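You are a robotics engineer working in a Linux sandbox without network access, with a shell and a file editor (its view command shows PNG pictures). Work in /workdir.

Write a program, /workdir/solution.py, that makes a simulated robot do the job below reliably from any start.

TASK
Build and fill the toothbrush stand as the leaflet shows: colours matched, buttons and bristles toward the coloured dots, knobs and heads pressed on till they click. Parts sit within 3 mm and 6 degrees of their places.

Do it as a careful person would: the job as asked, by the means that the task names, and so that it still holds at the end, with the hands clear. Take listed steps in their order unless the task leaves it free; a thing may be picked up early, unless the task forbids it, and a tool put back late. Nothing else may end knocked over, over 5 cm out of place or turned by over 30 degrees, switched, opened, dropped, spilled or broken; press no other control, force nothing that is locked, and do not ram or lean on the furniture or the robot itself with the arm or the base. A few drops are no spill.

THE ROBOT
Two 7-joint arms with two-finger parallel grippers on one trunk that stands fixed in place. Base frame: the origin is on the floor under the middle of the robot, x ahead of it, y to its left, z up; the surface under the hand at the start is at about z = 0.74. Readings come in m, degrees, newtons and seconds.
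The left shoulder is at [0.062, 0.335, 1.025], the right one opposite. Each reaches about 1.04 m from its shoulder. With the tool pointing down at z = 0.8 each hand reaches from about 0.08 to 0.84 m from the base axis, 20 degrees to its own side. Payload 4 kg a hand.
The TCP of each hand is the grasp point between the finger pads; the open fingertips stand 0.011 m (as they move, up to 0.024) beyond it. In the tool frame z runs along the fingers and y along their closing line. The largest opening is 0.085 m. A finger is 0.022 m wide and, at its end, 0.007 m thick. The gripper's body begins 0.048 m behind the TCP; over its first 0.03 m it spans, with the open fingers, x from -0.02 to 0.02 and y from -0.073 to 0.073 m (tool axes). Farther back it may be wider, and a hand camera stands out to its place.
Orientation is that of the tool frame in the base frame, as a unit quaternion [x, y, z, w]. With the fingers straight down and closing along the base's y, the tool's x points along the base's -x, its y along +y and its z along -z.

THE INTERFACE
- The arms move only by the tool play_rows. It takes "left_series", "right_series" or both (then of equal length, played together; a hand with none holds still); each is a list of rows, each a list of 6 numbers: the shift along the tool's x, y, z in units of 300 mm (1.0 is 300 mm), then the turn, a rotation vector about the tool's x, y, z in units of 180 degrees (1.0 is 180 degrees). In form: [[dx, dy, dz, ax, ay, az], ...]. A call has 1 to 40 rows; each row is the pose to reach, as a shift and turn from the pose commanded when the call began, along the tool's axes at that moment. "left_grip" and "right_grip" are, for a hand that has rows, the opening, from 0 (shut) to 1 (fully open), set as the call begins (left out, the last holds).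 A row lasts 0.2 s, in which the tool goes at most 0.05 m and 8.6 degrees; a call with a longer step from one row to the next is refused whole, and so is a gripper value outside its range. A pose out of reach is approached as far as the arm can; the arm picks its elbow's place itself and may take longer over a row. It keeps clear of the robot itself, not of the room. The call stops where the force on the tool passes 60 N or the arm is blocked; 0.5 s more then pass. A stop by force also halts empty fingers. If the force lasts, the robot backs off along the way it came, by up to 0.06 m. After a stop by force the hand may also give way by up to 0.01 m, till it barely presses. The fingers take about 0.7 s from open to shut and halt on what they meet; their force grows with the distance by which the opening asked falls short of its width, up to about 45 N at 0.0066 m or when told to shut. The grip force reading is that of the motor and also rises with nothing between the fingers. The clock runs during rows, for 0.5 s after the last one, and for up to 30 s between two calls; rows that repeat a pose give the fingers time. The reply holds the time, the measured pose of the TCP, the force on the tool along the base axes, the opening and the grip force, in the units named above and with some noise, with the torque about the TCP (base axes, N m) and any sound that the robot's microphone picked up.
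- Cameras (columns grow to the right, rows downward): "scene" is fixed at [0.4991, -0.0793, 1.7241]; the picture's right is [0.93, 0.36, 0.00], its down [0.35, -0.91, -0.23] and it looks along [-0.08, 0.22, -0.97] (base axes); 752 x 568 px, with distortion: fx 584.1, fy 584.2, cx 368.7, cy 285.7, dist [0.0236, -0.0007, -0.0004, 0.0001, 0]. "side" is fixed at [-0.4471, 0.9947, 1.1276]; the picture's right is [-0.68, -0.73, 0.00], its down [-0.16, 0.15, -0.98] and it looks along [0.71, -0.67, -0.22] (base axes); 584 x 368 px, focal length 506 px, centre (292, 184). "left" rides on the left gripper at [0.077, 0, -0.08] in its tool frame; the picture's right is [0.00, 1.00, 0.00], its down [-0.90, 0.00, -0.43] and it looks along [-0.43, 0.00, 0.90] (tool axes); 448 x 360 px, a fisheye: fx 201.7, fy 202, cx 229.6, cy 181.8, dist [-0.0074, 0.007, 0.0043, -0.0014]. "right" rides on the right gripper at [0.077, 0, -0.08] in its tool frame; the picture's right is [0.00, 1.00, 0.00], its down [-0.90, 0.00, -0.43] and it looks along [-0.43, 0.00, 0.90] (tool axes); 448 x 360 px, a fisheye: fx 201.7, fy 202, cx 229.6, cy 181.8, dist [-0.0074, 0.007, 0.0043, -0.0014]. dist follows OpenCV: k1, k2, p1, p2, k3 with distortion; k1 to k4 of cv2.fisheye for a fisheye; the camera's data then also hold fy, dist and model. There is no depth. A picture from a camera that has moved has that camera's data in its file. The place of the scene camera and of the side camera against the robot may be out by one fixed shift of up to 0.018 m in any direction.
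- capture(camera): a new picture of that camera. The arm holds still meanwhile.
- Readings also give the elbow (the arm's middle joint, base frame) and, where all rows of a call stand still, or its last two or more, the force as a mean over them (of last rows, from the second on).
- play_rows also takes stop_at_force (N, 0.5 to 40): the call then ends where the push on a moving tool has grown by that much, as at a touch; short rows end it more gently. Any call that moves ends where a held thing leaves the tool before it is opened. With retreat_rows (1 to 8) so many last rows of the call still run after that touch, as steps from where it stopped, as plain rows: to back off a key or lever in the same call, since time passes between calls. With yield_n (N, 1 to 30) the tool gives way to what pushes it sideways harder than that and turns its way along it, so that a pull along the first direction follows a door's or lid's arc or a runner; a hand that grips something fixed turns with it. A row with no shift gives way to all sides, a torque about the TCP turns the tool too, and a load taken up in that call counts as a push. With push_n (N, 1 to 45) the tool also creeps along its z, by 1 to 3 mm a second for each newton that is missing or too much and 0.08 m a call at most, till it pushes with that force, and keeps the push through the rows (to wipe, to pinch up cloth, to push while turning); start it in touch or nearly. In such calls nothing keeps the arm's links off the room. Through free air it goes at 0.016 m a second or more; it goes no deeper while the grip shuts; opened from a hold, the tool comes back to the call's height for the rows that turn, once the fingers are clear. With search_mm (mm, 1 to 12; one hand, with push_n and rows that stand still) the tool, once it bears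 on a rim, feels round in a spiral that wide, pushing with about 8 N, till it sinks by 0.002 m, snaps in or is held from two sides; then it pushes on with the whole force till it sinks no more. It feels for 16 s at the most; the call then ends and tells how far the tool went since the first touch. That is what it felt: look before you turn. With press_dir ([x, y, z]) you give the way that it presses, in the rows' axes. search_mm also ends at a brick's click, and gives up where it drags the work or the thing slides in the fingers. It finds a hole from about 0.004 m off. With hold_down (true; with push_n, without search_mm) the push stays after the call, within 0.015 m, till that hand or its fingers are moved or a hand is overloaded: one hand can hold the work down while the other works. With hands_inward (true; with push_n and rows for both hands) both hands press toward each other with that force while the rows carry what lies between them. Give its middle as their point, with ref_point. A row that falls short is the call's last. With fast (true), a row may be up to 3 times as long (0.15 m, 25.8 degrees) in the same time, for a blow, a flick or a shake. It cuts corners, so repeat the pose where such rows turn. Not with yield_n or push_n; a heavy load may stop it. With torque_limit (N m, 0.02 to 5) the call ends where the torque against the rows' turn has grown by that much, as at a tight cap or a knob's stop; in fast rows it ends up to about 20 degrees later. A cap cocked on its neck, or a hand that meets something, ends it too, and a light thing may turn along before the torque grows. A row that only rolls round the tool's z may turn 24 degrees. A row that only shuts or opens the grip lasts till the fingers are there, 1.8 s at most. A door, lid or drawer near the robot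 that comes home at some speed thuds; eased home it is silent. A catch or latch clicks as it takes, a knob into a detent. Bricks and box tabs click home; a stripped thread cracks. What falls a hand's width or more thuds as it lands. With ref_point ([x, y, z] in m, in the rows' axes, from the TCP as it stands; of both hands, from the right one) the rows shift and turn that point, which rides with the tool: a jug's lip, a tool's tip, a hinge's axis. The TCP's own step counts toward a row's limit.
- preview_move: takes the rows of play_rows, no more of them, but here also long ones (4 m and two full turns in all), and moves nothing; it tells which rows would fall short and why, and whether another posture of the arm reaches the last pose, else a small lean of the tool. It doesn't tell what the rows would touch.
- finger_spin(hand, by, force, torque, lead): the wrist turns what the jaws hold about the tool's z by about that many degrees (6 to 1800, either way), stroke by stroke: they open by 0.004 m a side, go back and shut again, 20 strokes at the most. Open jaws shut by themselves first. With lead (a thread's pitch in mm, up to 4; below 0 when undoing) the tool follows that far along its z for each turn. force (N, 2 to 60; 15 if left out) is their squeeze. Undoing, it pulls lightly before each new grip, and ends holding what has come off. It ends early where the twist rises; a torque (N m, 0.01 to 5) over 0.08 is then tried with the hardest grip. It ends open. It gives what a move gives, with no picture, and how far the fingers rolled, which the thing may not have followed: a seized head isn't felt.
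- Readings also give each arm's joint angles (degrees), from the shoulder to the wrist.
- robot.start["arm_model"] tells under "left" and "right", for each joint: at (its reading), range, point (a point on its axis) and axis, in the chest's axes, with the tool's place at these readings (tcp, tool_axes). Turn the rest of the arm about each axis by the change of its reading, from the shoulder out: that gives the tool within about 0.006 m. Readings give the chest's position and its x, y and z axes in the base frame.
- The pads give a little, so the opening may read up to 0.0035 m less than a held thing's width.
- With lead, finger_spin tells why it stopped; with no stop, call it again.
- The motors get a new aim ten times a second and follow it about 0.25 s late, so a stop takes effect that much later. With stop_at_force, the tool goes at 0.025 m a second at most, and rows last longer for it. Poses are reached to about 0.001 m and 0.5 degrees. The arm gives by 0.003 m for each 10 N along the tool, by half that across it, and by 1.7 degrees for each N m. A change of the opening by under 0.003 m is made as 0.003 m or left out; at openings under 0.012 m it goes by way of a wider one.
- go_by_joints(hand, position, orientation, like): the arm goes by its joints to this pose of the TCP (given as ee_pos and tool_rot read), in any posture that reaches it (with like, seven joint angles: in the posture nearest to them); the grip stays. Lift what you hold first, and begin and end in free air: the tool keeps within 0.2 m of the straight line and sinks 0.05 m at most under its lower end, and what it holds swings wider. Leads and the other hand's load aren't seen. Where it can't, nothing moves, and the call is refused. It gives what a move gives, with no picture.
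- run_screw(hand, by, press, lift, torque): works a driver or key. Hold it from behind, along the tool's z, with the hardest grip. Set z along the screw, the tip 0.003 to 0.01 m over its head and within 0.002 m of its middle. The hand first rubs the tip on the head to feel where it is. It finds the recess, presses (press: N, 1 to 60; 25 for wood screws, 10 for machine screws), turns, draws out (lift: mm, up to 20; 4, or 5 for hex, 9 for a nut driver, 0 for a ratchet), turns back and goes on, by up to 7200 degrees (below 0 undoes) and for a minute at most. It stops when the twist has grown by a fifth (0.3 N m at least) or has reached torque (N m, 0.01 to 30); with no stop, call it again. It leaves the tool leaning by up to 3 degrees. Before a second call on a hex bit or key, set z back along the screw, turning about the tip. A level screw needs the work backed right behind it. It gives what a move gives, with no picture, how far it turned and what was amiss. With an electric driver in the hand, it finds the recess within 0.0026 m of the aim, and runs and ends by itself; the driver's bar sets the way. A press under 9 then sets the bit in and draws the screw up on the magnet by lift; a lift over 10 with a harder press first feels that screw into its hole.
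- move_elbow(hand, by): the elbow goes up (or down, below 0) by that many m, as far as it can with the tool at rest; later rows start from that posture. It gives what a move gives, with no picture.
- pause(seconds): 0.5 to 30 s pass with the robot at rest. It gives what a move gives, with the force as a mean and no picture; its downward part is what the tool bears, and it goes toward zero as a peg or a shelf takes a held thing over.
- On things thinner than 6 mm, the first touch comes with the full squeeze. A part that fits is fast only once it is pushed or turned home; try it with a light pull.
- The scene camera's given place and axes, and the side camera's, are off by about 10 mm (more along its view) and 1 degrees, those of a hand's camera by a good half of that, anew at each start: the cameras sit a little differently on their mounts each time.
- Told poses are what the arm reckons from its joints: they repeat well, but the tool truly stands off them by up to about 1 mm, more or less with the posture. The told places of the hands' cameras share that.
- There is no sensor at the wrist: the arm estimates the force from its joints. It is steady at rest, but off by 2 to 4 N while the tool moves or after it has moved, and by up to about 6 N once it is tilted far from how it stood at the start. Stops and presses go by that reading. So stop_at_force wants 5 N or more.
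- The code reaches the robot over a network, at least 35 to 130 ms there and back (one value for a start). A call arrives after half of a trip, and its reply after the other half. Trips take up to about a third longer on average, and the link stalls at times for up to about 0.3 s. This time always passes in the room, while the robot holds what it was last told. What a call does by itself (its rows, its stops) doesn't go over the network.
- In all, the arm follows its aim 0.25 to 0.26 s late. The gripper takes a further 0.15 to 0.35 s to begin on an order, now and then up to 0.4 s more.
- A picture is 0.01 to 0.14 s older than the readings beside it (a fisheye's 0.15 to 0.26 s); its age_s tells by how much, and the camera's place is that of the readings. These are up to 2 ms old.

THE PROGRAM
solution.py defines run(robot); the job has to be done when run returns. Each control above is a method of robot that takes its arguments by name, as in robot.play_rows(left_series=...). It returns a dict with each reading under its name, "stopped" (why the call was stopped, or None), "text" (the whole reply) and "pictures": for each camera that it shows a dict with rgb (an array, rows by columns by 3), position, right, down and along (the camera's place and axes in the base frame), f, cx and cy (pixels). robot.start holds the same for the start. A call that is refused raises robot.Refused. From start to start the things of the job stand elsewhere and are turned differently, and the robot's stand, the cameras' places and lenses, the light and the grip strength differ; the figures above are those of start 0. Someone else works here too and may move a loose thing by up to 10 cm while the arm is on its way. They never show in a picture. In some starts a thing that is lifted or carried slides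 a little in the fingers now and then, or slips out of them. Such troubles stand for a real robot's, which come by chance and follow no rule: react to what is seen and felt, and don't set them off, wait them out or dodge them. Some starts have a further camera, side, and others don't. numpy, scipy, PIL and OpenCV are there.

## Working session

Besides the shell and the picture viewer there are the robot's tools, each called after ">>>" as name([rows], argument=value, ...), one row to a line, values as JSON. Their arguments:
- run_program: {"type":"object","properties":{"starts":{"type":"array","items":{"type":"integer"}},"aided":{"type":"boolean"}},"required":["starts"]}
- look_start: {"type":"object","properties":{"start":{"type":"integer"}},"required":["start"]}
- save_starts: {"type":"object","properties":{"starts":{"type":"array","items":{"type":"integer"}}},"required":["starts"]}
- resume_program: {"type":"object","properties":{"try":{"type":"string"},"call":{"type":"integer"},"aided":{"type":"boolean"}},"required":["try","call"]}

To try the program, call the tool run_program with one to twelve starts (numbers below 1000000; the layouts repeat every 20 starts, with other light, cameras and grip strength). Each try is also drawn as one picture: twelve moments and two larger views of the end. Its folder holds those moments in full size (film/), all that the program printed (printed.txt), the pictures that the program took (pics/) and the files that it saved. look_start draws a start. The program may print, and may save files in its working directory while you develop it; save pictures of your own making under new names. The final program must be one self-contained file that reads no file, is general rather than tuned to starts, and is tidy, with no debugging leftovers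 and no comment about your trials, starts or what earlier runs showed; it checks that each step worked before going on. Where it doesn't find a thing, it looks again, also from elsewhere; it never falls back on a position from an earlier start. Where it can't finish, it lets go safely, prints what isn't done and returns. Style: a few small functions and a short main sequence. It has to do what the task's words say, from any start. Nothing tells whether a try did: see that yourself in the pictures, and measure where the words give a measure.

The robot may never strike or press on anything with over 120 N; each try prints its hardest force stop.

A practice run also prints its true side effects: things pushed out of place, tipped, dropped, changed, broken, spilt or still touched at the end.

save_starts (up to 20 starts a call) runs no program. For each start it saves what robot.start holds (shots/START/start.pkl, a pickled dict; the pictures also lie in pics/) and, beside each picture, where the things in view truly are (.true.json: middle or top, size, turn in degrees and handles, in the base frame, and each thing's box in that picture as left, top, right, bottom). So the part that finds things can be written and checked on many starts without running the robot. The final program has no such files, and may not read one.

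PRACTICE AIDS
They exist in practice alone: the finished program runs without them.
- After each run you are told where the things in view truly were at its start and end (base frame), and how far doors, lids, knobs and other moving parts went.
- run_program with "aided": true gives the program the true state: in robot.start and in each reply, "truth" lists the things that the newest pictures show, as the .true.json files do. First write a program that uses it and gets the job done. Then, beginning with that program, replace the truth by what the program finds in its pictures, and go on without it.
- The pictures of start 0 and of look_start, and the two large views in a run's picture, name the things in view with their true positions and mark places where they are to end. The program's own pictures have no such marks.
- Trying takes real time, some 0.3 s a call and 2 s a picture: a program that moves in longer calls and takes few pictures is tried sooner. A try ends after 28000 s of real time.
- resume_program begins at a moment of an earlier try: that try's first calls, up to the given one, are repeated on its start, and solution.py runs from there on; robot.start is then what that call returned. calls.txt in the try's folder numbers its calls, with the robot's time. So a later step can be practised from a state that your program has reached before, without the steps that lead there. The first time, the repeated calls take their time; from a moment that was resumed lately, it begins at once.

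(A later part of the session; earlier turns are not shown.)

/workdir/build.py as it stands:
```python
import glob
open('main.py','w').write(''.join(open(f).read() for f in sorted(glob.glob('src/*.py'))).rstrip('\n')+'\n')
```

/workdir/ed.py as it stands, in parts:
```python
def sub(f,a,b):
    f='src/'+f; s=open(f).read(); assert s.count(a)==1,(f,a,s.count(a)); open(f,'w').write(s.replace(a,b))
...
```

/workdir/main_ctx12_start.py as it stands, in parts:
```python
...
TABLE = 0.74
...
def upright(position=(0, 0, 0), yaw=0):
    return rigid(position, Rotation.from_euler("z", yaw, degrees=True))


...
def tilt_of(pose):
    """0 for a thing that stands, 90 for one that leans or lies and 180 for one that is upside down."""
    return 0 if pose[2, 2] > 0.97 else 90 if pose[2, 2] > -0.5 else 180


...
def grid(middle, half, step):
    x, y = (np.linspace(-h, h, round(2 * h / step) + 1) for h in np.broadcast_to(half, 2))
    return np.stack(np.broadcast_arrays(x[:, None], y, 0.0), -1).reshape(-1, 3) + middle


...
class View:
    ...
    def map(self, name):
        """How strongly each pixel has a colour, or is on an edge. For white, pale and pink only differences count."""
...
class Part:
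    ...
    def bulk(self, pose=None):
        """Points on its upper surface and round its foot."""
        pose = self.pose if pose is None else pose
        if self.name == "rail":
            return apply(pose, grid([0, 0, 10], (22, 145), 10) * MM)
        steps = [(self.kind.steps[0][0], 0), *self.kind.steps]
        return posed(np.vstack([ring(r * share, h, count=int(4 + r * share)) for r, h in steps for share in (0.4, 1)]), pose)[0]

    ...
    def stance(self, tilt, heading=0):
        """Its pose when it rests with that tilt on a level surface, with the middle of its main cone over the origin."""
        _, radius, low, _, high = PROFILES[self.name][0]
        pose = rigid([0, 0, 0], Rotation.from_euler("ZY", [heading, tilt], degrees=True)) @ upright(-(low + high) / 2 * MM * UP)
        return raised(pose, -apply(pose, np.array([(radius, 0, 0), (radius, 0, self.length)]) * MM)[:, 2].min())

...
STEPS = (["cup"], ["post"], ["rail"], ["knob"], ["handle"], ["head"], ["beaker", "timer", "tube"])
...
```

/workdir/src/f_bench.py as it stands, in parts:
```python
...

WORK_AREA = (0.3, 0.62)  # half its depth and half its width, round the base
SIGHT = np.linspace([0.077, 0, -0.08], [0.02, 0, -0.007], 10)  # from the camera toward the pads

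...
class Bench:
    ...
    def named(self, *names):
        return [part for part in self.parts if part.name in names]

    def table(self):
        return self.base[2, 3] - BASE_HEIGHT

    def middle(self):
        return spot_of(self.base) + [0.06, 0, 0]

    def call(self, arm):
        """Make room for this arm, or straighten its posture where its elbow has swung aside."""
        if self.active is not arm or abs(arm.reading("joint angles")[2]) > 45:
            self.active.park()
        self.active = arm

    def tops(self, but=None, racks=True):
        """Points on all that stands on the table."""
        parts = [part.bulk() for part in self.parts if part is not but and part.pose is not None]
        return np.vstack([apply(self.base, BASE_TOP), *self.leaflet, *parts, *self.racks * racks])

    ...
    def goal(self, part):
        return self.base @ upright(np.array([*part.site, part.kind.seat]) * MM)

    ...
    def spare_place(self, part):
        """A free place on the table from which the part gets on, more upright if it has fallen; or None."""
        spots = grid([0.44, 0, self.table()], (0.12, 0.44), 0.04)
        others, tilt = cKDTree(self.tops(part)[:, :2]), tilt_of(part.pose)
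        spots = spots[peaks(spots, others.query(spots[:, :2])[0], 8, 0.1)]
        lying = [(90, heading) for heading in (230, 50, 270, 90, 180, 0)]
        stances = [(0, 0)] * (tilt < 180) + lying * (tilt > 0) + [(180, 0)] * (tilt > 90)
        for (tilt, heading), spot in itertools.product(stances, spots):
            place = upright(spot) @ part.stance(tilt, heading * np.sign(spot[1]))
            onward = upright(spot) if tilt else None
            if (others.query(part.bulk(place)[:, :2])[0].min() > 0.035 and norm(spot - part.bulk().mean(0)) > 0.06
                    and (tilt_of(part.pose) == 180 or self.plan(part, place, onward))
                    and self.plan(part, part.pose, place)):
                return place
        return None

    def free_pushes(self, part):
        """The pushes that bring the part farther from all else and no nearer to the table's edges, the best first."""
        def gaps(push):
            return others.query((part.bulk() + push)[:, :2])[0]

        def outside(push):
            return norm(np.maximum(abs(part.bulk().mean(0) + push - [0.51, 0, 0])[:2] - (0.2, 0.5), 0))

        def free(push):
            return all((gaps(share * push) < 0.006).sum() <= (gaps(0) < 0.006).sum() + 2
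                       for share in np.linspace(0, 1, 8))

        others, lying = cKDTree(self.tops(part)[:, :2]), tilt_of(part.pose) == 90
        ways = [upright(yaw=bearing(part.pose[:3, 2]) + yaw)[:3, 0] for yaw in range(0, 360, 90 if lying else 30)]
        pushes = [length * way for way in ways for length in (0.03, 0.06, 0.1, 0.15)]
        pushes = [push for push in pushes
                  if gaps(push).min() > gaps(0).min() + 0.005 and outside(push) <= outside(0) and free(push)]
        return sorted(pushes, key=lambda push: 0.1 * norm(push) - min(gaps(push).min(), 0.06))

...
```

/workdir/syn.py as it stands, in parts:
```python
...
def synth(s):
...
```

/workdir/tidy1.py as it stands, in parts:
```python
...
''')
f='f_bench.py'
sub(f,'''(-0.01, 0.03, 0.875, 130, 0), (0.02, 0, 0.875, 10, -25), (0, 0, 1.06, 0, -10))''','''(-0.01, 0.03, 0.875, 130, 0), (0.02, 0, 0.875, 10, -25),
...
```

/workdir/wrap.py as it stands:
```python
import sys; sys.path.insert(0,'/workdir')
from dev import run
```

View /workdir/v/a.png

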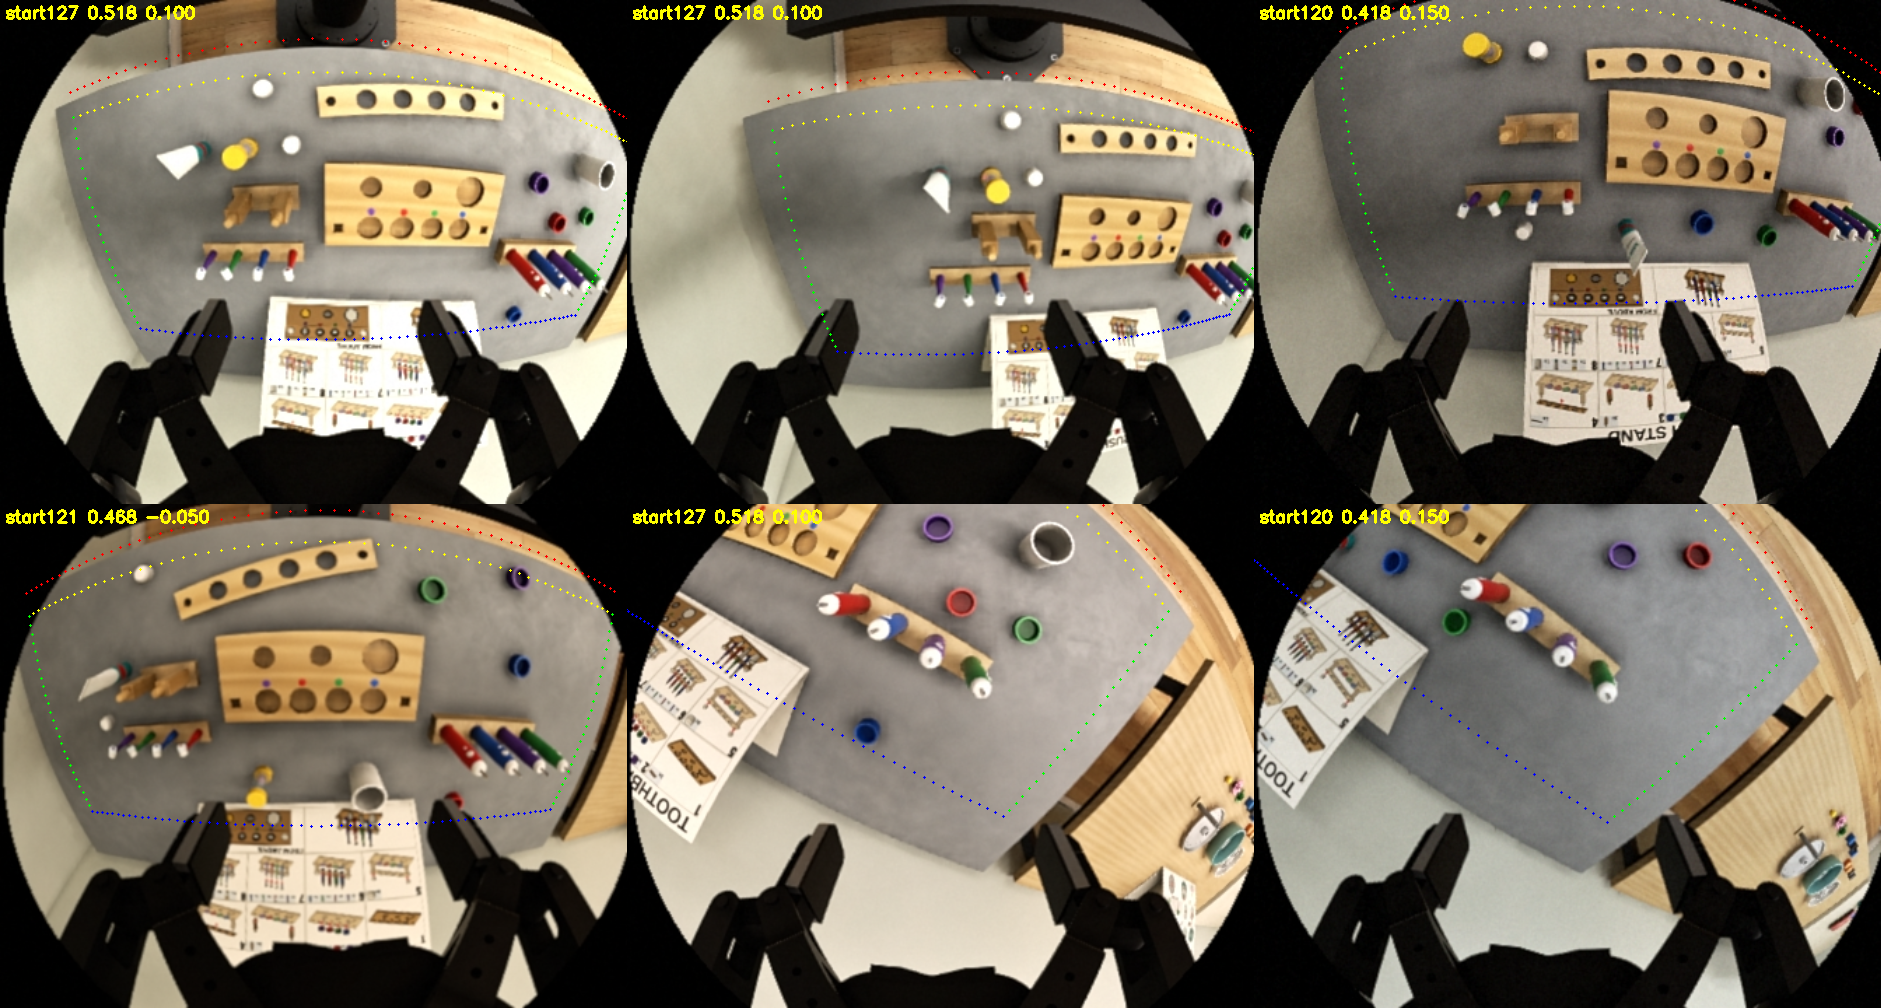

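```bash
cd /workdir && python - <<'E'
from ed import *
f='f_bench.py'
sub(f,'''WORK_AREA = (0.3, 0.62)  # half its depth and half its width, round the base
''','''WORK_AREA, SAFE_AREA = (0.3, 0.62), (0.215, 0.52)  # half the depth and width: to search in, and to put things in
''')
sub(f,'''    def call(self, arm):''','''    def outside(self, spots):
        """How far these spots are from the area that keeps clear of the table's edges."""
        return norm(np.maximum(abs(spots - self.middle())[..., :2] - SAFE_AREA, 0), axis=-1)

    def call(self, arm):''')
sub(f,'''        spots = grid([0.44, 0, self.table()], (0.12, 0.44), 0.04)
''','''        spots = grid([max(0.44, self.base[0, 3] - 0.03), 0, self.table()], (0.12, 0.44), 0.04)
        spots = spots[self.outside(spots) == 0]
''')
sub(f,'''        def outside(push):
            return norm(np.maximum(abs(part.bulk().mean(0) + push - [0.51, 0, 0])[:2] - (0.2, 0.5), 0))

''','''        def safe(push):
            return self.outside(part.bulk().mean(0) + push) <= self.outside(part.bulk().mean(0))

''')
sub(f,'''        pushes = [push for push in pushes
                  if gaps(push).min() > gaps(0).min() + 0.005 and outside(push) <= outside(0) and free(push)]
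''','''        pushes = [push for push in pushes if gaps(push).min() > gaps(0).min() + 0.005 and safe(push) and free(push)]
''')
E
cat > t88.py <<'E'
from syn import *
import main_ctx12_start as O, main as N
rng=np.random.default_rng(int(sys.argv[1]))
for s in map(int,sys.argv[2:]):
  for name in ('handle','head','tube','post','cup','timer'):
    b=synth(s); k=[i for i,st in enumerate(STEPS) if name in st][0]
    for a in b.arms: a.border=a.sign*b.base[1,3]+.62
    for q in b.parts:
        if any(q.name in st for st in STEPS[:k]): q.pose=b.goal(q); q.placed=True
    p=b.named(name)[0]
    while 1:
        spot=np.r_[b.base[:2,3]+rng.uniform([-.17,-.45],[.15,.45]),TABLE]; p.pose=upright(spot)@p.stance(90,rng.uniform(0,360))
        if cKDTree(b.tops(p)[:,:2]).query(p.bulk()[:,:2])[0].min()>.025: break
    o=[]
    for M_ in (O,N):
        b.__class__=M_.Bench; sp=b.spare_place(p); o.append(None if sp is None else '(%.0f %.0f)/%d'%(*sp[:2,3]*1e3,tilt_of(sp)))
    print(s,(b.base[:2,3]*1e3).round(),name,(spot[:2]*1e3).round(),o,flush=True)
E
python build.py; (timeout 560 python t88.py 1 7 0 > o1.txt 2>&1 & timeout 560 python t88.py 2 15 12 > o2.txt 2>&1; wait); cat o1.txt o2.txt
```

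```text
7 [518.  99.] handle [357. 328.] ['(367 -96)/90', '(368 113)/90']
7 [518.  99.] head [454. 359.] ['(336 339)/90', '(384 339)/90']
7 [518.  99.] tube [ 413. -114.] ['(320 -440)/0', '(368 -400)/0']
7 [518.  99.] post [ 436. -344.] ['(350 -356)/90', '(638 -436)/90']
7 [518.  99.] cup [634.  30.] ['(320 360)/0', '(368 360)/0']
7 [518.  99.] timer [427. 341.] ['(324 -125)/90', '(372 325)/90']
0 [418. 149.] handle [301.  37.] ['(320 -440)/0', '(360 -360)/0']
0 [418. 149.] head [250. -64.] ['(344 -301)/90', '(376 -379)/90']
0 [418. 149.] tube [282. 269.] ['(354 433)/90', '(326 -87)/90']
0 [418. 149.] post [410. 406.] ['(560 280)/0', '(360 -240)/0']
0 [418. 149.] cup [312. 589.] ['(400 360)/0', '(400 360)/0']
0 [418. 149.] timer [406. 574.] ['(316 -195)/90', '(324 -85)/90']
15 [518. -51.] handle [ 408. -451.] ['(320 -440)/0', '(368 -280)/0']
15 [518. -51.] head [551. 370.] ['(320 440)/0', '(368 440)/0']
15 [518. -51.] tube [512. 302.] ['(406 367)/90', '(374 -287)/90']
15 [518. -51.] post [450. 331.] ['(350 316)/90', '(368 487)/90']
15 [518. -51.] cup [ 380. -466.] ['(320 -440)/0', '(368 -360)/0']
15 [518. -51.] timer [494. 307.] ['(404 365)/90', '(372 -285)/90']
12 [468.  -1.] handle [421. 426.] ['(367 336)/90', '(367 336)/90']
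12 [468.  -1.] head [ 353. -287.] ['(336 179)/90', '(336 179)/90']
12 [468.  -1.] tube [ 334. -433.] ['(326 -87)/90', '(326 -87)/90']
12 [468.  -1.] post [393. 384.] ['(350 316)/90', '(350 316)/90']
12 [468.  -1.] cup [612. -49.] ['(320 440)/0', '(320 440)/0']
12 [468.  -1.] timer [ 314. -100.] ['(320 -440)/0', '(320 -440)/0']
```

```bash
cd /workdir && python build.py && cp wrap.py solution.py
```

```text
(no output)
```

>>> run_program(starts=[123,1055,130,131,132,133,134,135,136,137,138,139])

```text
start 123: the program ran to its end; ended at 939 s after 625 calls; force stops 0; side effects: none; picture: runs/046_start123/film.png
truly, at the start (base frame, m): square post middle [0.405, -0.159, 0.796], turned -90.0 degrees; square post middle [0.405, -0.221, 0.796], turned -90.0 degrees; brush rail middle [0.287, 0.044, 0.745], turned -89.0 degrees; blue drip cup middle [0.296, 0.443, 0.751], turned 79.0 degrees; blue toothbrush handle middle [0.5, 0.313, 0.824], turned -78.0 degrees; green drip cup middle [0.546, 0.132, 0.751], turned 154.0 degrees; green toothbrush handle middle [0.5, 0.429, 0.824], turned -115.0 degrees; red drip cup middle [0.404, 0.357, 0.751], turned 127.0 degrees; red toothbrush handle middle [0.5, 0.255, 0.824], turned -60.0 degrees; purple drip cup middle [0.581, 0.377, 0.751], turned 58.0 degrees; purple toothbrush handle middle [0.5, 0.371, 0.824], turned -98.0 degrees; rinsing beaker middle [0.246, 0.249, 0.776], turned -166.0 degrees; mint toothpaste middle [0.594, -0.308, 0.795], turned 125.0 degrees; sand timer middle [0.641, -0.198, 0.78], turned -15.0 degrees; post knob middle [0.418, -0.36, 0.75], turned 111.0 degrees; post knob middle [0.351, -0.285, 0.75], turned -131.0 degrees
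truly, at the end (base frame, m): square post middle [0.454, 0.178, 0.8], turned 90.0 degrees; square post middle [0.454, -0.078, 0.8], turned -90.0 degrees; brush rail middle [0.454, 0.05, 0.835], turned -90.0 degrees; blue drip cup middle [0.454, 0.129, 0.759], turned -10.0 degrees; blue toothbrush handle middle [0.454, 0.129, 0.831], turned -90.0 degrees; green drip cup middle [0.454, 0.075, 0.759], turned 154.0 degrees; green toothbrush handle middle [0.454, 0.075, 0.831], turned -90.0 degrees; red drip cup middle [0.454, 0.023, 0.759], turned 127.0 degrees; red toothbrush handle middle [0.454, 0.023, 0.831], turned -87.0 degrees; purple drip cup middle [0.454, -0.029, 0.759], turned 0.0 degrees; purple toothbrush handle middle [0.454, -0.03, 0.831], turned -90.0 degrees; rinsing beaker middle [0.387, 0.135, 0.784], turned 59.0 degrees; mint toothpaste middle [0.387, 0.049, 0.803], turned -90.0 degrees; sand timer middle [0.386, -0.03, 0.788], turned 44.0 degrees; post knob middle [0.454, -0.078, 0.851], turned 110.0 degrees; post knob middle [0.454, 0.178, 0.851], turned 174.0 degrees
cpu 53 clock 938 placed 20 | post@188:slid 15pecks

start 1055: the program ran to its end; ended at 1102 s after 641 calls; force stops 0; side effects: none; picture: runs/046_start1055/film.png
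truly, at the start (base frame, m): square post middle [0.505, -0.259, 0.796], turned -90.0 degrees; square post middle [0.505, -0.321, 0.796], turned -90.0 degrees; brush rail middle [0.365, -0.103, 0.745], turned -87.0 degrees; blue drip cup middle [0.485, 0.407, 0.751], turned -115.0 degrees; blue toothbrush handle middle [0.6, 0.213, 0.824], turned -78.0 degrees; green drip cup middle [0.732, 0.202, 0.751], turned 134.0 degrees; green toothbrush handle middle [0.6, 0.329, 0.824], turned -115.0 degrees; red drip cup middle [0.511, 0.215, 0.751], turned -122.0 degrees; red toothbrush handle middle [0.6, 0.155, 0.824], turned -60.0 degrees; purple drip cup middle [0.461, 0.327, 0.751], turned -26.0 degrees; purple toothbrush handle middle [0.6, 0.271, 0.824], turned -98.0 degrees; rinsing beaker middle [0.366, 0.147, 0.776], turned -108.0 degrees; mint toothpaste middle [0.72, -0.43, 0.795], turned 124.0 degrees; sand timer middle [0.518, -0.393, 0.78], turned 61.0 degrees; post knob middle [0.459, -0.402, 0.75], turned 93.0 degrees; post knob middle [0.444, -0.245, 0.75], turned 173.0 degrees
truly, at the end (base frame, m): square post middle [0.554, 0.078, 0.8], turned 90.0 degrees; square post middle [0.554, -0.178, 0.8], turned 180.0 degrees; brush rail middle [0.554, -0.05, 0.835], turned -90.0 degrees; blue drip cup middle [0.554, 0.029, 0.759], turned -115.0 degrees; blue toothbrush handle middle [0.555, 0.029, 0.831], turned -90.0 degrees; green drip cup middle [0.554, -0.024, 0.759], turned 102.0 degrees; green toothbrush handle middle [0.555, -0.024, 0.831], turned -90.0 degrees; red drip cup middle [0.553, -0.076, 0.759], turned -152.0 degrees; red toothbrush handle middle [0.553, -0.075, 0.831], turned -90.0 degrees; purple drip cup middle [0.554, -0.129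, 0.759], turned 2.0 degrees; purple toothbrush handle middle [0.554, -0.129, 0.831], turned -90.0 degrees; rinsing beaker middle [0.487, 0.034, 0.784], turned -109.0 degrees; mint toothpaste middle [0.486, -0.05, 0.803], turned -90.0 degrees; sand timer middle [0.487, -0.13, 0.788], turned 0.0 degrees; post knob middle [0.554, -0.178, 0.851], turned 109.0 degrees; post knob middle [0.554, 0.078, 0.851], turned 96.0 degrees
cpu 65 clock 1102 placed 20 | green cup@129:3pecks | rail@232:it slipped out of the [364 -103 739]/0 | red head@467:slid | green head@494:slid | blue head@520:slid

start 130: the program ran to its end; ended at 1242 s after 758 calls; force stops 0; side effects: none; picture: runs/046_start130/film.png
truly, at the start (base frame, m): square post middle [0.455, -0.209, 0.796], turned -90.0 degrees; square post middle [0.455, -0.271, 0.796], turned -90.0 degrees; brush rail middle [0.314, 0.093, 0.745], turned -92.0 degrees; blue drip cup middle [0.646, 0.345, 0.751], turned 151.0 degrees; blue toothbrush handle middle [0.55, 0.263, 0.824], turned -78.0 degrees; green drip cup middle [0.387, 0.206, 0.751], turned 157.0 degrees; green toothbrush handle middle [0.55, 0.379, 0.824], turned -115.0 degrees; red drip cup middle [0.62, 0.002, 0.751], turned 103.0 degrees; red toothbrush handle middle [0.55, 0.205, 0.824], turned -60.0 degrees; purple drip cup middle [0.582, -0.129, 0.751], turned 101.0 degrees; purple toothbrush handle middle [0.55, 0.321, 0.824], turned -98.0 degrees; rinsing beaker middle [0.303, 0.383, 0.776], turned -4.0 degrees; mint toothpaste middle [0.636, -0.233, 0.795], turned -39.0 degrees; sand timer middle [0.491, -0.466, 0.78], turned 11.0 degrees; post knob middle [0.366, -0.392, 0.75], turned -13.0 degrees; post knob middle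 [0.378, -0.309, 0.75], turned -11.0 degrees
truly, at the end (base frame, m): square post middle [0.504, 0.128, 0.8], turned 180.0 degrees; square post middle [0.504, -0.128, 0.8], turned -90.0 degrees; brush rail middle [0.504, 0.0, 0.835], turned -90.0 degrees; blue drip cup middle [0.504, 0.079, 0.759], turned 150.0 degrees; blue toothbrush handle middle [0.504, 0.08, 0.831], turned -90.0 degrees; green drip cup middle [0.504, 0.026, 0.759], turned 94.0 degrees; green toothbrush handle middle [0.504, 0.025, 0.831], turned -90.0 degrees; red drip cup middle [0.504, -0.025, 0.759], turned 103.0 degrees; red toothbrush handle middle [0.504, -0.025, 0.831], turned -90.0 degrees; purple drip cup middle [0.504, -0.077, 0.759], turned 155.0 degrees; purple toothbrush handle middle [0.504, -0.077, 0.831], turned -90.0 degrees; rinsing beaker middle [0.437, 0.086, 0.784], turned 146.0 degrees; mint toothpaste middle [0.436, 0.001, 0.803], turned -90.0 degrees; sand timer middle [0.437, -0.08, 0.788], turned -49.0 degrees; post knob middle [0.504, -0.128, 0.851], turned -13.0 degrees; post knob middle [0.504, 0.128, 0.851], turned -86.0 degrees
cpu 83 clock 1242 placed 20 | green cup@120:slid | post@195:3pecks | blue handle@361:it slipped out of the [633 219 754]/90 setdown [266 188 753]/90 [267 188 753]/90 slid setdown [319 -200 739]/0 [318 -200 740]/0 | blue head@627:slid

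start 131: the program ran to its end; ended at 910 s after 599 calls; force stops 0; side effects: none; picture: runs/046_start131/film.png
truly, at the start (base frame, m): square post middle [0.455, -0.209, 0.796], turned -90.0 degrees; square post middle [0.455, -0.271, 0.796], turned -90.0 degrees; brush rail middle [0.344, -0.028, 0.745], turned -93.0 degrees; blue drip cup middle [0.325, 0.228, 0.751], turned 21.0 degrees; blue toothbrush handle middle [0.55, 0.263, 0.824], turned -78.0 degrees; green drip cup middle [0.46, 0.222, 0.751], turned 109.0 degrees; green toothbrush handle middle [0.55, 0.379, 0.824], turned -115.0 degrees; red drip cup middle [0.468, 0.369, 0.751], turned -88.0 degrees; red toothbrush handle middle [0.55, 0.205, 0.824], turned -60.0 degrees; purple drip cup middle [0.363, 0.373, 0.751], turned 89.0 degrees; purple toothbrush handle middle [0.55, 0.321, 0.824], turned -98.0 degrees; rinsing beaker middle [0.656, 0.324, 0.776], turned 149.0 degrees; mint toothpaste middle [0.345, -0.242, 0.795], turned -82.0 degrees; sand timer middle [0.639, -0.449, 0.78], turned 82.0 degrees; post knob middle [0.33, -0.348, 0.75], turned 7.0 degrees; post knob middle [0.62, -0.273, 0.75], turned 50.0 degrees
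truly, at the end (base frame, m): square post middle [0.504, 0.128, 0.8], turned -90.0 degrees; square post middle [0.504, -0.128, 0.8], turned 90.0 degrees; brush rail middle [0.504, 0.0, 0.835], turned -90.0 degrees; blue drip cup middle [0.504, 0.079, 0.759], turned -24.0 degrees; blue toothbrush handle middle [0.504, 0.079, 0.831], turned -90.0 degrees; green drip cup middle [0.504, 0.026, 0.759], turned 139.0 degrees; green toothbrush handle middle [0.504, 0.025, 0.831], turned -90.0 degrees; red drip cup middle [0.503, -0.026, 0.759], turned -93.0 degrees; red toothbrush handle middle [0.504, -0.025, 0.831], turned -90.0 degrees; purple drip cup middle [0.504, -0.077, 0.759], turned 150.0 degrees; purple toothbrush handle middle [0.504, -0.077, 0.831], turned -90.0 degrees; rinsing beaker middle [0.437, 0.085, 0.784], turned 119.0 degrees; mint toothpaste middle [0.436, 0.0, 0.803], turned -90.0 degrees; sand timer middle [0.437, -0.08, 0.788], turned 67.0 degrees; post knob middle [0.504, -0.128, 0.851], turned 8.0 degrees; post knob middle [0.504, 0.128, 0.851], turned 50.0 degrees
cpu 54 clock 910 placed 20 | red cup@105:2pecks | post@211:slid 2pecks

start 132: the program ran to its end; ended at 940 s after 599 calls; force stops 0; side effects: none; picture: runs/046_start132/film.png
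truly, at the start (base frame, m): square post middle [0.455, -0.209, 0.796], turned -90.0 degrees; square post middle [0.455, -0.271, 0.796], turned -90.0 degrees; brush rail middle [0.284, -0.04, 0.745], turned 95.0 degrees; blue drip cup middle [0.632, 0.13, 0.751], turned -101.0 degrees; blue toothbrush handle middle [0.55, 0.263, 0.824], turned -78.0 degrees; green drip cup middle [0.77, 0.36, 0.751], turned -162.0 degrees; green toothbrush handle middle [0.55, 0.379, 0.824], turned -115.0 degrees; red drip cup middle [0.344, 0.217, 0.751], turned 16.0 degrees; red toothbrush handle middle [0.55, 0.205, 0.824], turned -60.0 degrees; purple drip cup middle [0.604, 0.046, 0.751], turned 26.0 degrees; purple toothbrush handle middle [0.55, 0.321, 0.824], turned -98.0 degrees; rinsing beaker middle [0.467, 0.338, 0.776], turned 48.0 degrees; mint toothpaste middle [0.609, -0.209, 0.795], turned 93.0 degrees; sand timer middle [0.376, -0.184, 0.78], turned -2.0 degrees; post knob middle [0.415, -0.412, 0.75], turned 26.0 degrees; post knob middle [0.351, -0.258, 0.75], turned -16.0 degrees
truly, at the end (base frame, m): square post middle [0.504, 0.129, 0.8], turned -90.0 degrees; square post middle [0.504, -0.127, 0.8], turned 90.0 degrees; brush rail middle [0.504, 0.0, 0.835], turned 90.0 degrees; blue drip cup middle [0.504, 0.078, 0.759], turned -101.0 degrees; blue toothbrush handle middle [0.505, 0.078, 0.831], turned -89.0 degrees; green drip cup middle [0.504, 0.026, 0.759], turned 123.0 degrees; green toothbrush handle middle [0.504, 0.025, 0.831], turned -90.0 degrees; red drip cup middle [0.504, -0.026, 0.759], turned 16.0 degrees; red toothbrush handle middle [0.505, -0.026, 0.831], turned -90.0 degrees; purple drip cup middle [0.504, -0.078, 0.759], turned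 26.0 degrees; purple toothbrush handle middle [0.504, -0.077, 0.831], turned -90.0 degrees; rinsing beaker middle [0.437, 0.085, 0.784], turned 138.0 degrees; mint toothpaste middle [0.437, -0.001, 0.803], turned -89.0 degrees; sand timer middle [0.437, -0.079, 0.788], turned -2.0 degrees; post knob middle [0.504, -0.127, 0.851], turned 31.0 degrees; post knob middle [0.504, 0.129, 0.851], turned -135.0 degrees
cpu 54 clock 940 placed 20 | post@203:7pecks

start 133: the program ran to its end; ended at 989 s after 613 calls; force stops 0; side effects: none; picture: runs/046_start133/film.png
truly, at the start (base frame, m): square post middle [0.405, -0.159, 0.796], turned -90.0 degrees; square post middle [0.405, -0.221, 0.796], turned -90.0 degrees; brush rail middle [0.243, 0.007, 0.745], turned -85.0 degrees; blue drip cup middle [0.653, 0.236, 0.751], turned -101.0 degrees; blue toothbrush handle middle [0.5, 0.313, 0.824], turned -78.0 degrees; green drip cup middle [0.38, 0.318, 0.751], turned 120.0 degrees; green toothbrush handle middle [0.5, 0.429, 0.824], turned -115.0 degrees; red drip cup middle [0.374, 0.417, 0.751], turned -133.0 degrees; red toothbrush handle middle [0.5, 0.255, 0.824], turned -60.0 degrees; purple drip cup middle [0.248, 0.426, 0.751], turned -45.0 degrees; purple toothbrush handle middle [0.5, 0.371, 0.824], turned -98.0 degrees; rinsing beaker middle [0.561, 0.533, 0.776], turned 51.0 degrees; mint toothpaste middle [0.462, -0.343, 0.795], turned -3.0 degrees; sand timer middle [0.485, -0.398, 0.78], turned -173.0 degrees; post knob middle [0.57, -0.274, 0.75], turned -125.0 degrees; post knob middle [0.539, 0.088, 0.75], turned 10.0 degrees
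truly, at the end (base frame, m): square post middle [0.454, 0.178, 0.8], turned -180.0 degrees; square post middle [0.454, -0.078, 0.8], turned -90.0 degrees; brush rail middle [0.454, 0.05, 0.835], turned -90.0 degrees; blue drip cup middle [0.454, 0.127, 0.759], turned -116.0 degrees; blue toothbrush handle middle [0.454, 0.127, 0.831], turned -90.0 degrees; green drip cup middle [0.454, 0.075, 0.759], turned 75.0 degrees; green toothbrush handle middle [0.454, 0.075, 0.831], turned -89.0 degrees; red drip cup middle [0.454, 0.025, 0.759], turned -134.0 degrees; red toothbrush handle middle [0.454, 0.025, 0.831], turned -90.0 degrees; purple drip cup middle [0.454, -0.028, 0.759], turned -106.0 degrees; purple toothbrush handle middle [0.453, -0.029, 0.831], turned -90.0 degrees; rinsing beaker middle [0.387, 0.135, 0.784], turned 50.0 degrees; mint toothpaste middle [0.387, 0.05, 0.803], turned -90.0 degrees; sand timer middle [0.387, -0.029, 0.788], turned 66.0 degrees; post knob middle [0.454, -0.078, 0.851], turned -126.0 degrees; post knob middle [0.454, 0.178, 0.851], turned -21.0 degrees
cpu 52 clock 989 placed 20 | purple head@527:2pecks

start 134: the program ran to its end; ended at 1021 s after 654 calls; force stops 0; side effects: none; picture: runs/046_start134/film.png
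truly, at the start (base frame, m): square post middle [0.455, -0.209, 0.796], turned -90.0 degrees; square post middle [0.455, -0.271, 0.796], turned -90.0 degrees; brush rail middle [0.292, 0.039, 0.745], turned 99.0 degrees; blue drip cup middle [0.393, 0.245, 0.751], turned 25.0 degrees; blue toothbrush handle middle [0.55, 0.263, 0.824], turned -78.0 degrees; green drip cup middle [0.734, 0.311, 0.751], turned 99.0 degrees; green toothbrush handle middle [0.55, 0.379, 0.824], turned -115.0 degrees; red drip cup middle [0.287, 0.305, 0.751], turned 24.0 degrees; red toothbrush handle middle [0.55, 0.205, 0.824], turned -60.0 degrees; purple drip cup middle [0.584, 0.075, 0.751], turned -116.0 degrees; purple toothbrush handle middle [0.55, 0.321, 0.824], turned -98.0 degrees; rinsing beaker middle [0.419, 0.387, 0.776], turned 99.0 degrees; mint toothpaste middle [0.639, -0.217, 0.795], turned -169.0 degrees; sand timer middle [0.286, -0.32, 0.78], turned -162.0 degrees; post knob middle [0.661, -0.35, 0.75], turned -104.0 degrees; post knob middle [0.473, -0.451, 0.75], turned -60.0 degrees
truly, at the end (base frame, m): square post middle [0.504, 0.128, 0.8], turned -90.0 degrees; square post middle [0.504, -0.128, 0.8], turned 90.0 degrees; brush rail middle [0.504, 0.0, 0.835], turned 90.0 degrees; blue drip cup middle [0.504, 0.078, 0.759], turned -4.0 degrees; blue toothbrush handle middle [0.505, 0.079, 0.831], turned -91.0 degrees; green drip cup middle [0.504, 0.026, 0.759], turned 39.0 degrees; green toothbrush handle middle [0.503, 0.025, 0.831], turned -90.0 degrees; red drip cup middle [0.504, -0.026, 0.759], turned 23.0 degrees; red toothbrush handle middle [0.504, -0.026, 0.831], turned -91.0 degrees; purple drip cup middle [0.504, -0.078, 0.759],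 turned -71.0 degrees; purple toothbrush handle middle [0.504, -0.078, 0.831], turned -90.0 degrees; rinsing beaker middle [0.437, 0.084, 0.784], turned -157.0 degrees; mint toothpaste middle [0.438, 0.0, 0.803], turned -89.0 degrees; sand timer middle [0.437, -0.079, 0.788], turned -14.0 degrees; post knob middle [0.504, 0.128, 0.851], turned -105.0 degrees; post knob middle [0.504, -0.128, 0.851], turned -63.0 degrees
cpu 56 clock 1021 placed 20 | red cup@97:it is not between the | post@237:slid | red handle@341:slid | green head@502:6pecks | purple head@565:slid

start 135: the program ran to its end; ended at 1047 s after 646 calls; force stops 0; side effects: none; picture: runs/046_start135/film.png
truly, at the start (base frame, m): square post middle [0.505, -0.259, 0.796], turned -90.0 degrees; square post middle [0.505, -0.321, 0.796], turned -90.0 degrees; brush rail middle [0.365, -0.103, 0.745], turned -87.0 degrees; blue drip cup middle [0.485, 0.407, 0.751], turned -115.0 degrees; blue toothbrush handle middle [0.6, 0.213, 0.824], turned -78.0 degrees; green drip cup middle [0.732, 0.202, 0.751], turned 134.0 degrees; green toothbrush handle middle [0.6, 0.329, 0.824], turned -115.0 degrees; red drip cup middle [0.511, 0.215, 0.751], turned -122.0 degrees; red toothbrush handle middle [0.6, 0.155, 0.824], turned -60.0 degrees; purple drip cup middle [0.461, 0.327, 0.751], turned -26.0 degrees; purple toothbrush handle middle [0.6, 0.271, 0.824], turned -98.0 degrees; rinsing beaker middle [0.366, 0.147, 0.776], turned -108.0 degrees; mint toothpaste middle [0.72, -0.43, 0.795], turned 124.0 degrees; sand timer middle [0.518, -0.393, 0.78], turned 61.0 degrees; post knob middle [0.459, -0.402, 0.75], turned 93.0 degrees; post knob middle [0.444, -0.245,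 0.75], turned 173.0 degrees
truly, at the end (base frame, m): square post middle [0.554, 0.078, 0.8], turned -90.0 degrees; square post middle [0.554, -0.178, 0.8], turned -90.0 degrees; brush rail middle [0.554, -0.05, 0.835], turned -90.0 degrees; blue drip cup middle [0.554, 0.028, 0.759], turned -54.0 degrees; blue toothbrush handle middle [0.554, 0.028, 0.831], turned -91.0 degrees; green drip cup middle [0.554, -0.024, 0.759], turned 104.0 degrees; green toothbrush handle middle [0.554, -0.025, 0.831], turned -91.0 degrees; red drip cup middle [0.554, -0.076, 0.759], turned -151.0 degrees; red toothbrush handle middle [0.554, -0.076, 0.831], turned -90.0 degrees; purple drip cup middle [0.554, -0.127, 0.759], turned 3.0 degrees; purple toothbrush handle middle [0.555, -0.127, 0.831], turned -90.0 degrees; rinsing beaker middle [0.487, 0.035, 0.784], turned -108.0 degrees; mint toothpaste middle [0.486, -0.049, 0.803], turned -91.0 degrees; sand timer middle [0.487, -0.13, 0.788], turned 2.0 degrees; post knob middle [0.554, -0.178, 0.851], turned 108.0 degrees; post knob middle [0.554, 0.078, 0.851], turned 98.0 degrees
cpu 57 clock 1047 placed 20 | blue cup@140:it is not between the | post@221:8pecks | tube@622:setdown

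start 136: the program ran to its end; ended at 1285 s after 775 calls; force stops 0; side effects: none; picture: runs/046_start136/film.png
truly, at the start (base frame, m): square post middle [0.405, -0.209, 0.796], turned -90.0 degrees; square post middle [0.405, -0.271, 0.796], turned -90.0 degrees; brush rail middle [0.25, 0.052, 0.745], turned -92.0 degrees; blue drip cup middle [0.371, 0.306, 0.751], turned -64.0 degrees; blue toothbrush handle middle [0.5, 0.263, 0.824], turned -78.0 degrees; green drip cup middle [0.618, 0.275, 0.751], turned -60.0 degrees; green toothbrush handle middle [0.5, 0.379, 0.824], turned -115.0 degrees; red drip cup middle [0.642, 0.373, 0.751], turned 171.0 degrees; red toothbrush handle middle [0.5, 0.205, 0.824], turned -60.0 degrees; purple drip cup middle [0.475, 0.459, 0.751], turned -154.0 degrees; purple toothbrush handle middle [0.5, 0.321, 0.824], turned -98.0 degrees; rinsing beaker middle [0.302, 0.396, 0.776], turned 41.0 degrees; mint toothpaste middle [0.348, -0.437, 0.795], turned -26.0 degrees; sand timer middle [0.571, -0.232, 0.78], turned -150.0 degrees; post knob middle [0.374, -0.322, 0.75], turned 114.0 degrees; post knob middle [0.598, -0.391, 0.75], turned 122.0 degrees
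truly, at the end (base frame, m): square post middle [0.454, 0.128, 0.8], turned 180.0 degrees; square post middle [0.454, -0.128, 0.8], turned -90.0 degrees; brush rail middle [0.454, 0.0, 0.835], turned -90.0 degrees; blue drip cup middle [0.454, 0.077, 0.759], turned -124.0 degrees; blue toothbrush handle middle [0.454, 0.078, 0.831], turned -90.0 degrees; green drip cup middle [0.454, 0.025, 0.759], turned -62.0 degrees; green toothbrush handle middle [0.453, 0.025, 0.831], turned -90.0 degrees; red drip cup middle [0.454, -0.027, 0.759], turned 170.0 degrees; red toothbrush handle middle [0.453, -0.026, 0.831], turned -90.0 degrees; purple drip cup middle [0.454, -0.078, 0.759], turned -152.0 degrees; purple toothbrush handle middle [0.455, -0.077, 0.831], turned -90.0 degrees; rinsing beaker middle [0.387, 0.084, 0.784], turned 176.0 degrees; mint toothpaste middle [0.263, -0.244, 0.751], turned 71.0 degrees; sand timer middle [0.387, -0.08, 0.788], turned -148.0 degrees; post knob middle [0.454, 0.128, 0.851], turned -155.0 degrees; post knob middle [0.454, -0.128, 0.851], turned 121.0 degrees
cpu 90 clock 1285 placed 17 | purple cup@163:it is not between the | red handle@342:it slipped out of the [542 161 752]/90 [542 161 753]/90 setdown [406 337 752]/90 [405 337 753]/90 slid setdown [400 442 740]/0 | tube@732:it slipped out of the [305 -271 753]/90 [306 -272 755]/90 the fingers missed it it slipped out of the

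start 137: the program ran to its end; ended at 1582 s after 900 calls; force stops 0; side effects: none; picture: runs/046_start137/film.png
truly, at the start (base frame, m): square post middle [0.505, -0.259, 0.796], turned -90.0 degrees; square post middle [0.505, -0.321, 0.796], turned -90.0 degrees; brush rail middle [0.331, -0.064, 0.745], turned -88.0 degrees; blue drip cup middle [0.337, 0.191, 0.751], turned 120.0 degrees; blue toothbrush handle middle [0.6, 0.213, 0.824], turned -78.0 degrees; green drip cup middle [0.461, 0.365, 0.751], turned 92.0 degrees; green toothbrush handle middle [0.6, 0.329, 0.824], turned -115.0 degrees; red drip cup middle [0.483, 0.187, 0.751], turned 177.0 degrees; red toothbrush handle middle [0.6, 0.155, 0.824], turned -60.0 degrees; purple drip cup middle [0.629, 0.016, 0.751], turned 149.0 degrees; purple toothbrush handle middle [0.6, 0.271, 0.824], turned -98.0 degrees; rinsing beaker middle [0.689, 0.274, 0.776], turned -54.0 degrees; mint toothpaste middle [0.362, -0.252, 0.795], turned 105.0 degrees; sand timer middle [0.684, -0.098, 0.78], turned -109.0 degrees; post knob middle [0.623, -0.053, 0.75], turned 136.0 degrees; post knob middle [0.477, -0.453, 0.75], turned 85.0 degrees
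truly, at the end (base frame, m): square post middle [0.557, 0.088, 0.8], turned -2.0 degrees; square post middle [0.549, -0.168, 0.8], turned -92.0 degrees; brush rail middle [0.553, -0.041, 0.835], turned -92.0 degrees; blue drip cup middle [0.555, 0.038, 0.759], turned 88.0 degrees; blue toothbrush handle middle [0.556, 0.038, 0.831], turned -92.0 degrees; green drip cup middle [0.553, -0.015, 0.759], turned 90.0 degrees; green toothbrush handle middle [0.554, -0.015, 0.831], turned -90.0 degrees; red drip cup middle [0.552, -0.067, 0.759], turned 175.0 degrees; red toothbrush handle middle [0.553, -0.068, 0.831], turned -92.0 degrees; purple drip cup middle [0.551, -0.118, 0.759], turned 73.0 degrees; purple toothbrush handle middle [0.552, -0.118, 0.831], turned -92.0 degrees; rinsing beaker middle [0.489, 0.047, 0.784], turned -72.0 degrees; mint toothpaste middle [0.485, -0.038, 0.803], turned -92.0 degrees; sand timer middle [0.484, -0.118, 0.788], turned -169.0 degrees; post knob middle [0.557, 0.088, 0.851], turned 44.0 degrees; post knob middle [0.549, -0.168, 0.851], turned 83.0 degrees
cpu 153 clock 1582 placed 20 | rail@228:it is not between the | tube@258:setdown nopush [413 -67 739]/0 push [412 -67 737]/0 nopush [412 -67 738]/0 [412 -67 737]/0 [411 -67 737]/0 nopush [412 -67 737]/0 [411 -67 738]/0 push [412 -158 740]/0 [411 -158 740]/0 setdown nopush [412 -158 739]/0 [411 -158 740]/0 push [389 -225 739]/0 [389 -225 740]/0

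start 138: the program ran to its end; ended at 988 s after 637 calls; force stops 0; side effects: none; picture: runs/046_start138/film.png
truly, at the start (base frame, m): square post middle [0.405, -0.059, 0.796], turned -90.0 degrees; square post middle [0.405, -0.121, 0.796], turned -90.0 degrees; brush rail middle [0.246, 0.222, 0.745], turned -84.0 degrees; blue drip cup middle [0.248, 0.55, 0.751], turned 47.0 degrees; blue toothbrush handle middle [0.5, 0.413, 0.824], turned -78.0 degrees; green drip cup middle [0.394, 0.643, 0.751], turned 59.0 degrees; green toothbrush handle middle [0.5, 0.529, 0.824], turned -115.0 degrees; red drip cup middle [0.675, 0.479, 0.751], turned -172.0 degrees; red toothbrush handle middle [0.5, 0.355, 0.824], turned -60.0 degrees; purple drip cup middle [0.557, 0.419, 0.751], turned 144.0 degrees; purple toothbrush handle middle [0.5, 0.471, 0.824], turned -98.0 degrees; rinsing beaker middle [0.607, 0.602, 0.776], turned -58.0 degrees; mint toothpaste middle [0.58, -0.136, 0.795], turned 173.0 degrees; sand timer middle [0.398, -0.265, 0.78], turned 60.0 degrees; post knob middle [0.447, -0.129, 0.75], turned -106.0 degrees; post knob middle [0.301, -0.198, 0.75], turned -158.0 degrees
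truly, at the end (base frame, m): square post middle [0.454, 0.278, 0.8], turned -90.0 degrees; square post middle [0.454, 0.022, 0.8], turned 90.0 degrees; brush rail middle [0.454, 0.15, 0.835], turned -90.0 degrees; blue drip cup middle [0.454, 0.227, 0.759], turned 46.0 degrees; blue toothbrush handle middle [0.454, 0.227, 0.831], turned -90.0 degrees; green drip cup middle [0.454, 0.175, 0.759], turned 59.0 degrees; green toothbrush handle middle [0.454, 0.176, 0.831], turned -90.0 degrees; red drip cup middle [0.454, 0.124, 0.759], turned 138.0 degrees; red toothbrush handle middle [0.455, 0.124, 0.831], turned -90.0 degrees; purple drip cup middle [0.454, 0.072, 0.759], turned -171.0 degrees; purple toothbrush handle middle [0.454, 0.073, 0.831], turned -89.0 degrees; rinsing beaker middle [0.387, 0.235, 0.784], turned -57.0 degrees; mint toothpaste middle [0.387, 0.15, 0.803], turned -92.0 degrees; sand timer middle [0.387, 0.071, 0.788], turned 165.0 degrees; post knob middle [0.454, 0.278, 0.851], turned -93.0 degrees; post knob middle [0.454, 0.022, 0.851], turned -161.0 degrees
cpu 53 clock 988 placed 20 | post@224:16pecks 7pecks slid

start 139: the program ran to its end; ended at 1481 s after 883 calls; force stops 0; side effects: none; picture: runs/046_start139/film.png
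truly, at the start (base frame, m): square post middle [0.405, -0.059, 0.796], turned -90.0 degrees; square post middle [0.405, -0.121, 0.796], turned -90.0 degrees; brush rail middle [0.271, 0.109, 0.745], turned -82.0 degrees; blue drip cup middle [0.299, 0.618, 0.751], turned 140.0 degrees; blue toothbrush handle middle [0.5, 0.413, 0.824], turned -78.0 degrees; green drip cup middle [0.569, 0.35, 0.751], turned 1.0 degrees; green toothbrush handle middle [0.5, 0.529, 0.824], turned -115.0 degrees; red drip cup middle [0.562, 0.238, 0.751], turned 147.0 degrees; red toothbrush handle middle [0.5, 0.355, 0.824], turned -60.0 degrees; purple drip cup middle [0.283, 0.349, 0.751], turned 1.0 degrees; purple toothbrush handle middle [0.5, 0.471, 0.824], turned -98.0 degrees; rinsing beaker middle [0.539, 0.62, 0.776], turned 128.0 degrees; mint toothpaste middle [0.561, -0.011, 0.795], turned 165.0 degrees; sand timer middle [0.559, 0.052, 0.78], turned 40.0 degrees; post knob middle [0.568, -0.084, 0.75], turned -54.0 degrees; post knob middle [0.309, -0.177, 0.75], turned 169.0 degrees
truly, at the end (base frame, m): square post middle [0.454, 0.278, 0.8], turned -180.0 degrees; square post middle [0.454, 0.022, 0.8], turned -90.0 degrees; brush rail middle [0.454, 0.15, 0.835], turned -90.0 degrees; blue drip cup middle [0.454, 0.229, 0.759], turned 140.0 degrees; blue toothbrush handle middle [0.455, 0.228, 0.831], turned -90.0 degrees; green drip cup middle [0.454, 0.176, 0.759], turned -72.0 degrees; green toothbrush handle middle [0.454, 0.175, 0.831], turned -88.0 degrees; red drip cup middle [0.454, 0.123, 0.759], turned 147.0 degrees; red toothbrush handle middle [0.454, 0.124, 0.831], turned -90.0 degrees; purple drip cup middle [0.454, 0.073, 0.759], turned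 -72.0 degrees; purple toothbrush handle middle [0.455, 0.073, 0.831], turned -90.0 degrees; rinsing beaker middle [0.387, 0.235, 0.784], turned -143.0 degrees; mint toothpaste middle [0.387, 0.15, 0.803], turned -91.0 degrees; sand timer middle [0.388, 0.07, 0.788], turned 129.0 degrees; post knob middle [0.454, 0.278, 0.851], turned -55.0 degrees; post knob middle [0.454, 0.022, 0.851], turned 170.0 degrees
cpu 148 clock 1481 placed 20 None [491 449 745]/90 [491 449 750]/90 [490 449 749]/90 | post@274:16pecks 16pecks it does not go in setdown | beaker@393:setdown push None [605 2 770]/90 [404 -59 744]/0 [404 -59 743]/0
```

```bash
cd /workdir; awk '/===== tube/{p=1} p' runs/046_start136/log.txt | grep -v "fit \|view\|grip': 1.0" | awk '$1>=728 && ($1<736 || $1>757)' | cut -c1-230 | tail -32
```

```text
 730 1200     r play {'right_grip': np.float64(0.353)} [ 349.  -435.8  839.6] F [-0.7  2.   1. ] w34.8 g16 q3467 [ 28. 128.  43. -36.] 
 731 1204     r play  [ 361.  -301.6  969. ] F [ 0.5 -0.5 -3. ] w34.8 g17 q3467 [ 12. 106.  74. -15.] 
 732 1205     r play  [ 364.5 -259.5  969.6] F [ 2.3  0.4 -0.9] w29.6 g0 q3467 [  4. 103.  76.  -2.] ['heard: thud', 'stopped in row 4 (right hand): the held thing left the tool']
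 732 1205 TROUBLE in put it slipped out of the fingers
 733 1206     r play  [ 363.7 -259.3 1060.4] F [ 0.1  0.9 -1.3] w29.6 g0 q3467 [ 4. 92. 92. -3.] 
 735 1212     r play  [ 304.3 -167.5 1059.6] F [ 0.5  1.  -0.7] w84.7 g0 q3467 [-11. 105.  76.  90.] 
 758 1257     r play  [ 380.3 -399.5 1100.4] F [-1.5  1.7 -1. ] w84.7 g0 q3467 [  9.  94.  84. 123.] 
 759 1258     r go_b  [ 380.3 -399.5 1100.4] F [-1.5  1.7 -0.9] w84.7 g0 q3467 [  9.  94.  84. 123.] 
 760 1263     l play  [ 215.  -218.8  898.7] F [1.6 0.4 1.4] w73.2 g0 q3467 [-12.  79.  58. -57.] 
 761 1264     l play {'left_grip': 0.624} [ 215.1 -218.7  898.9] F [1.5 0.5 1.3] w53.2 g0 q3467 [-12.  79.  58. -57.] 
 763 1266   plan tube left grip [150.   8.] key 0 -85 turn 0 tilt 90 > (90, array([314., 313., 753.]))
 764 1267     l play  [ 217.  -217.4  900.2] F [-0.9 -1.7  2. ] w53.2 g0 q3467 [-12.  79.  58. -57.] 
 765 1268     l play {'left_grip': 0.624} [ 216.9 -217.4  900. ] F [-1.1 -1.7  2.3] w53.2 g0 q3467 [-12.  79.  58. -57.] 
 766 1269     l play  [ 216.9 -217.4  900.1] F [-0.9 -1.8  2.3] w53.2 g0 q3467 [-12.  79.  58. -57.] 
 767 1273     l play {'stop_at_force': 7} [ 217.2 -217.3  830.5] F [ 0.5 -0.6  2.7] w53.2 g0 q3467 [-10.  84.  48. -59.] 
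 768 1276     l play {'stop_at_force': 7} [ 216.3 -216.9  765.2] F [ 0.  -0.5  2.1] w53.2 g0 q3467 [ -8.  86.  40. -61.] 
 768 1276   gap -0.9
 769 1277     l play {'left_grip': np.float64(0.353)} [ 217.1 -217.8  767.9] F [ 0.5 -1.   4.1] w30.0 g1 q3467 [ -9.  86.  41. -61.] 
 770 1278     l play {'left_grip': np.float64(0.312)} [ 217.2 -218.6  768.8] F [0.4 0.  4.6] w26.8 g2 q3467 [ -8.  86.  40. -61.] 
 771 1279     l play {'left_grip': np.float64(0.271)} [ 217.4 -218.7  769.7] F [-0.5  0.2  7.1] w23.6 g5 q3467 [ -8.  86.  40. -61.] 
 772 1281     l play {'left_grip': np.float64(0.229)} [ 218.5 -218.8  771. ] F [1.4 0.7 8.8] w20.7 g4 q3467 [ -8.  86.  40. -61.] 
 773 1282     l play {'left_grip': np.float64(0.188)} [ 218.2 -219.   771.8] F [0.6 0.7 9.7] w19.2 g12 q3467 [ -9.  86.  40. -61.] 
 773 1282 TROUBLE in take the fingers missed it
 773 1282 PRINT tube: the fingers missed it
 774 1283     l play {'stop_at_force': 7} [ 216.7 -217.3  779.3] F [-0.5 -1.2  0.2] w15.6 g0 q3467 [ -9.  85.  42. -60.] ['stopped in row 3 (left hand): the held thing left the tool']
 774 1283 TROUBLE in feel it slipped out of the fingers
 774 1283 PRINT Stopped: it slipped out of the fingers. Not done: beaker, timer, tube
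 775 1285     l play  [ 216.6 -217.1 1060.6] F [ 0.7 -1.4  0.6] w15.6 g0 q3467 [-12.  59.  83. -51.] 
```

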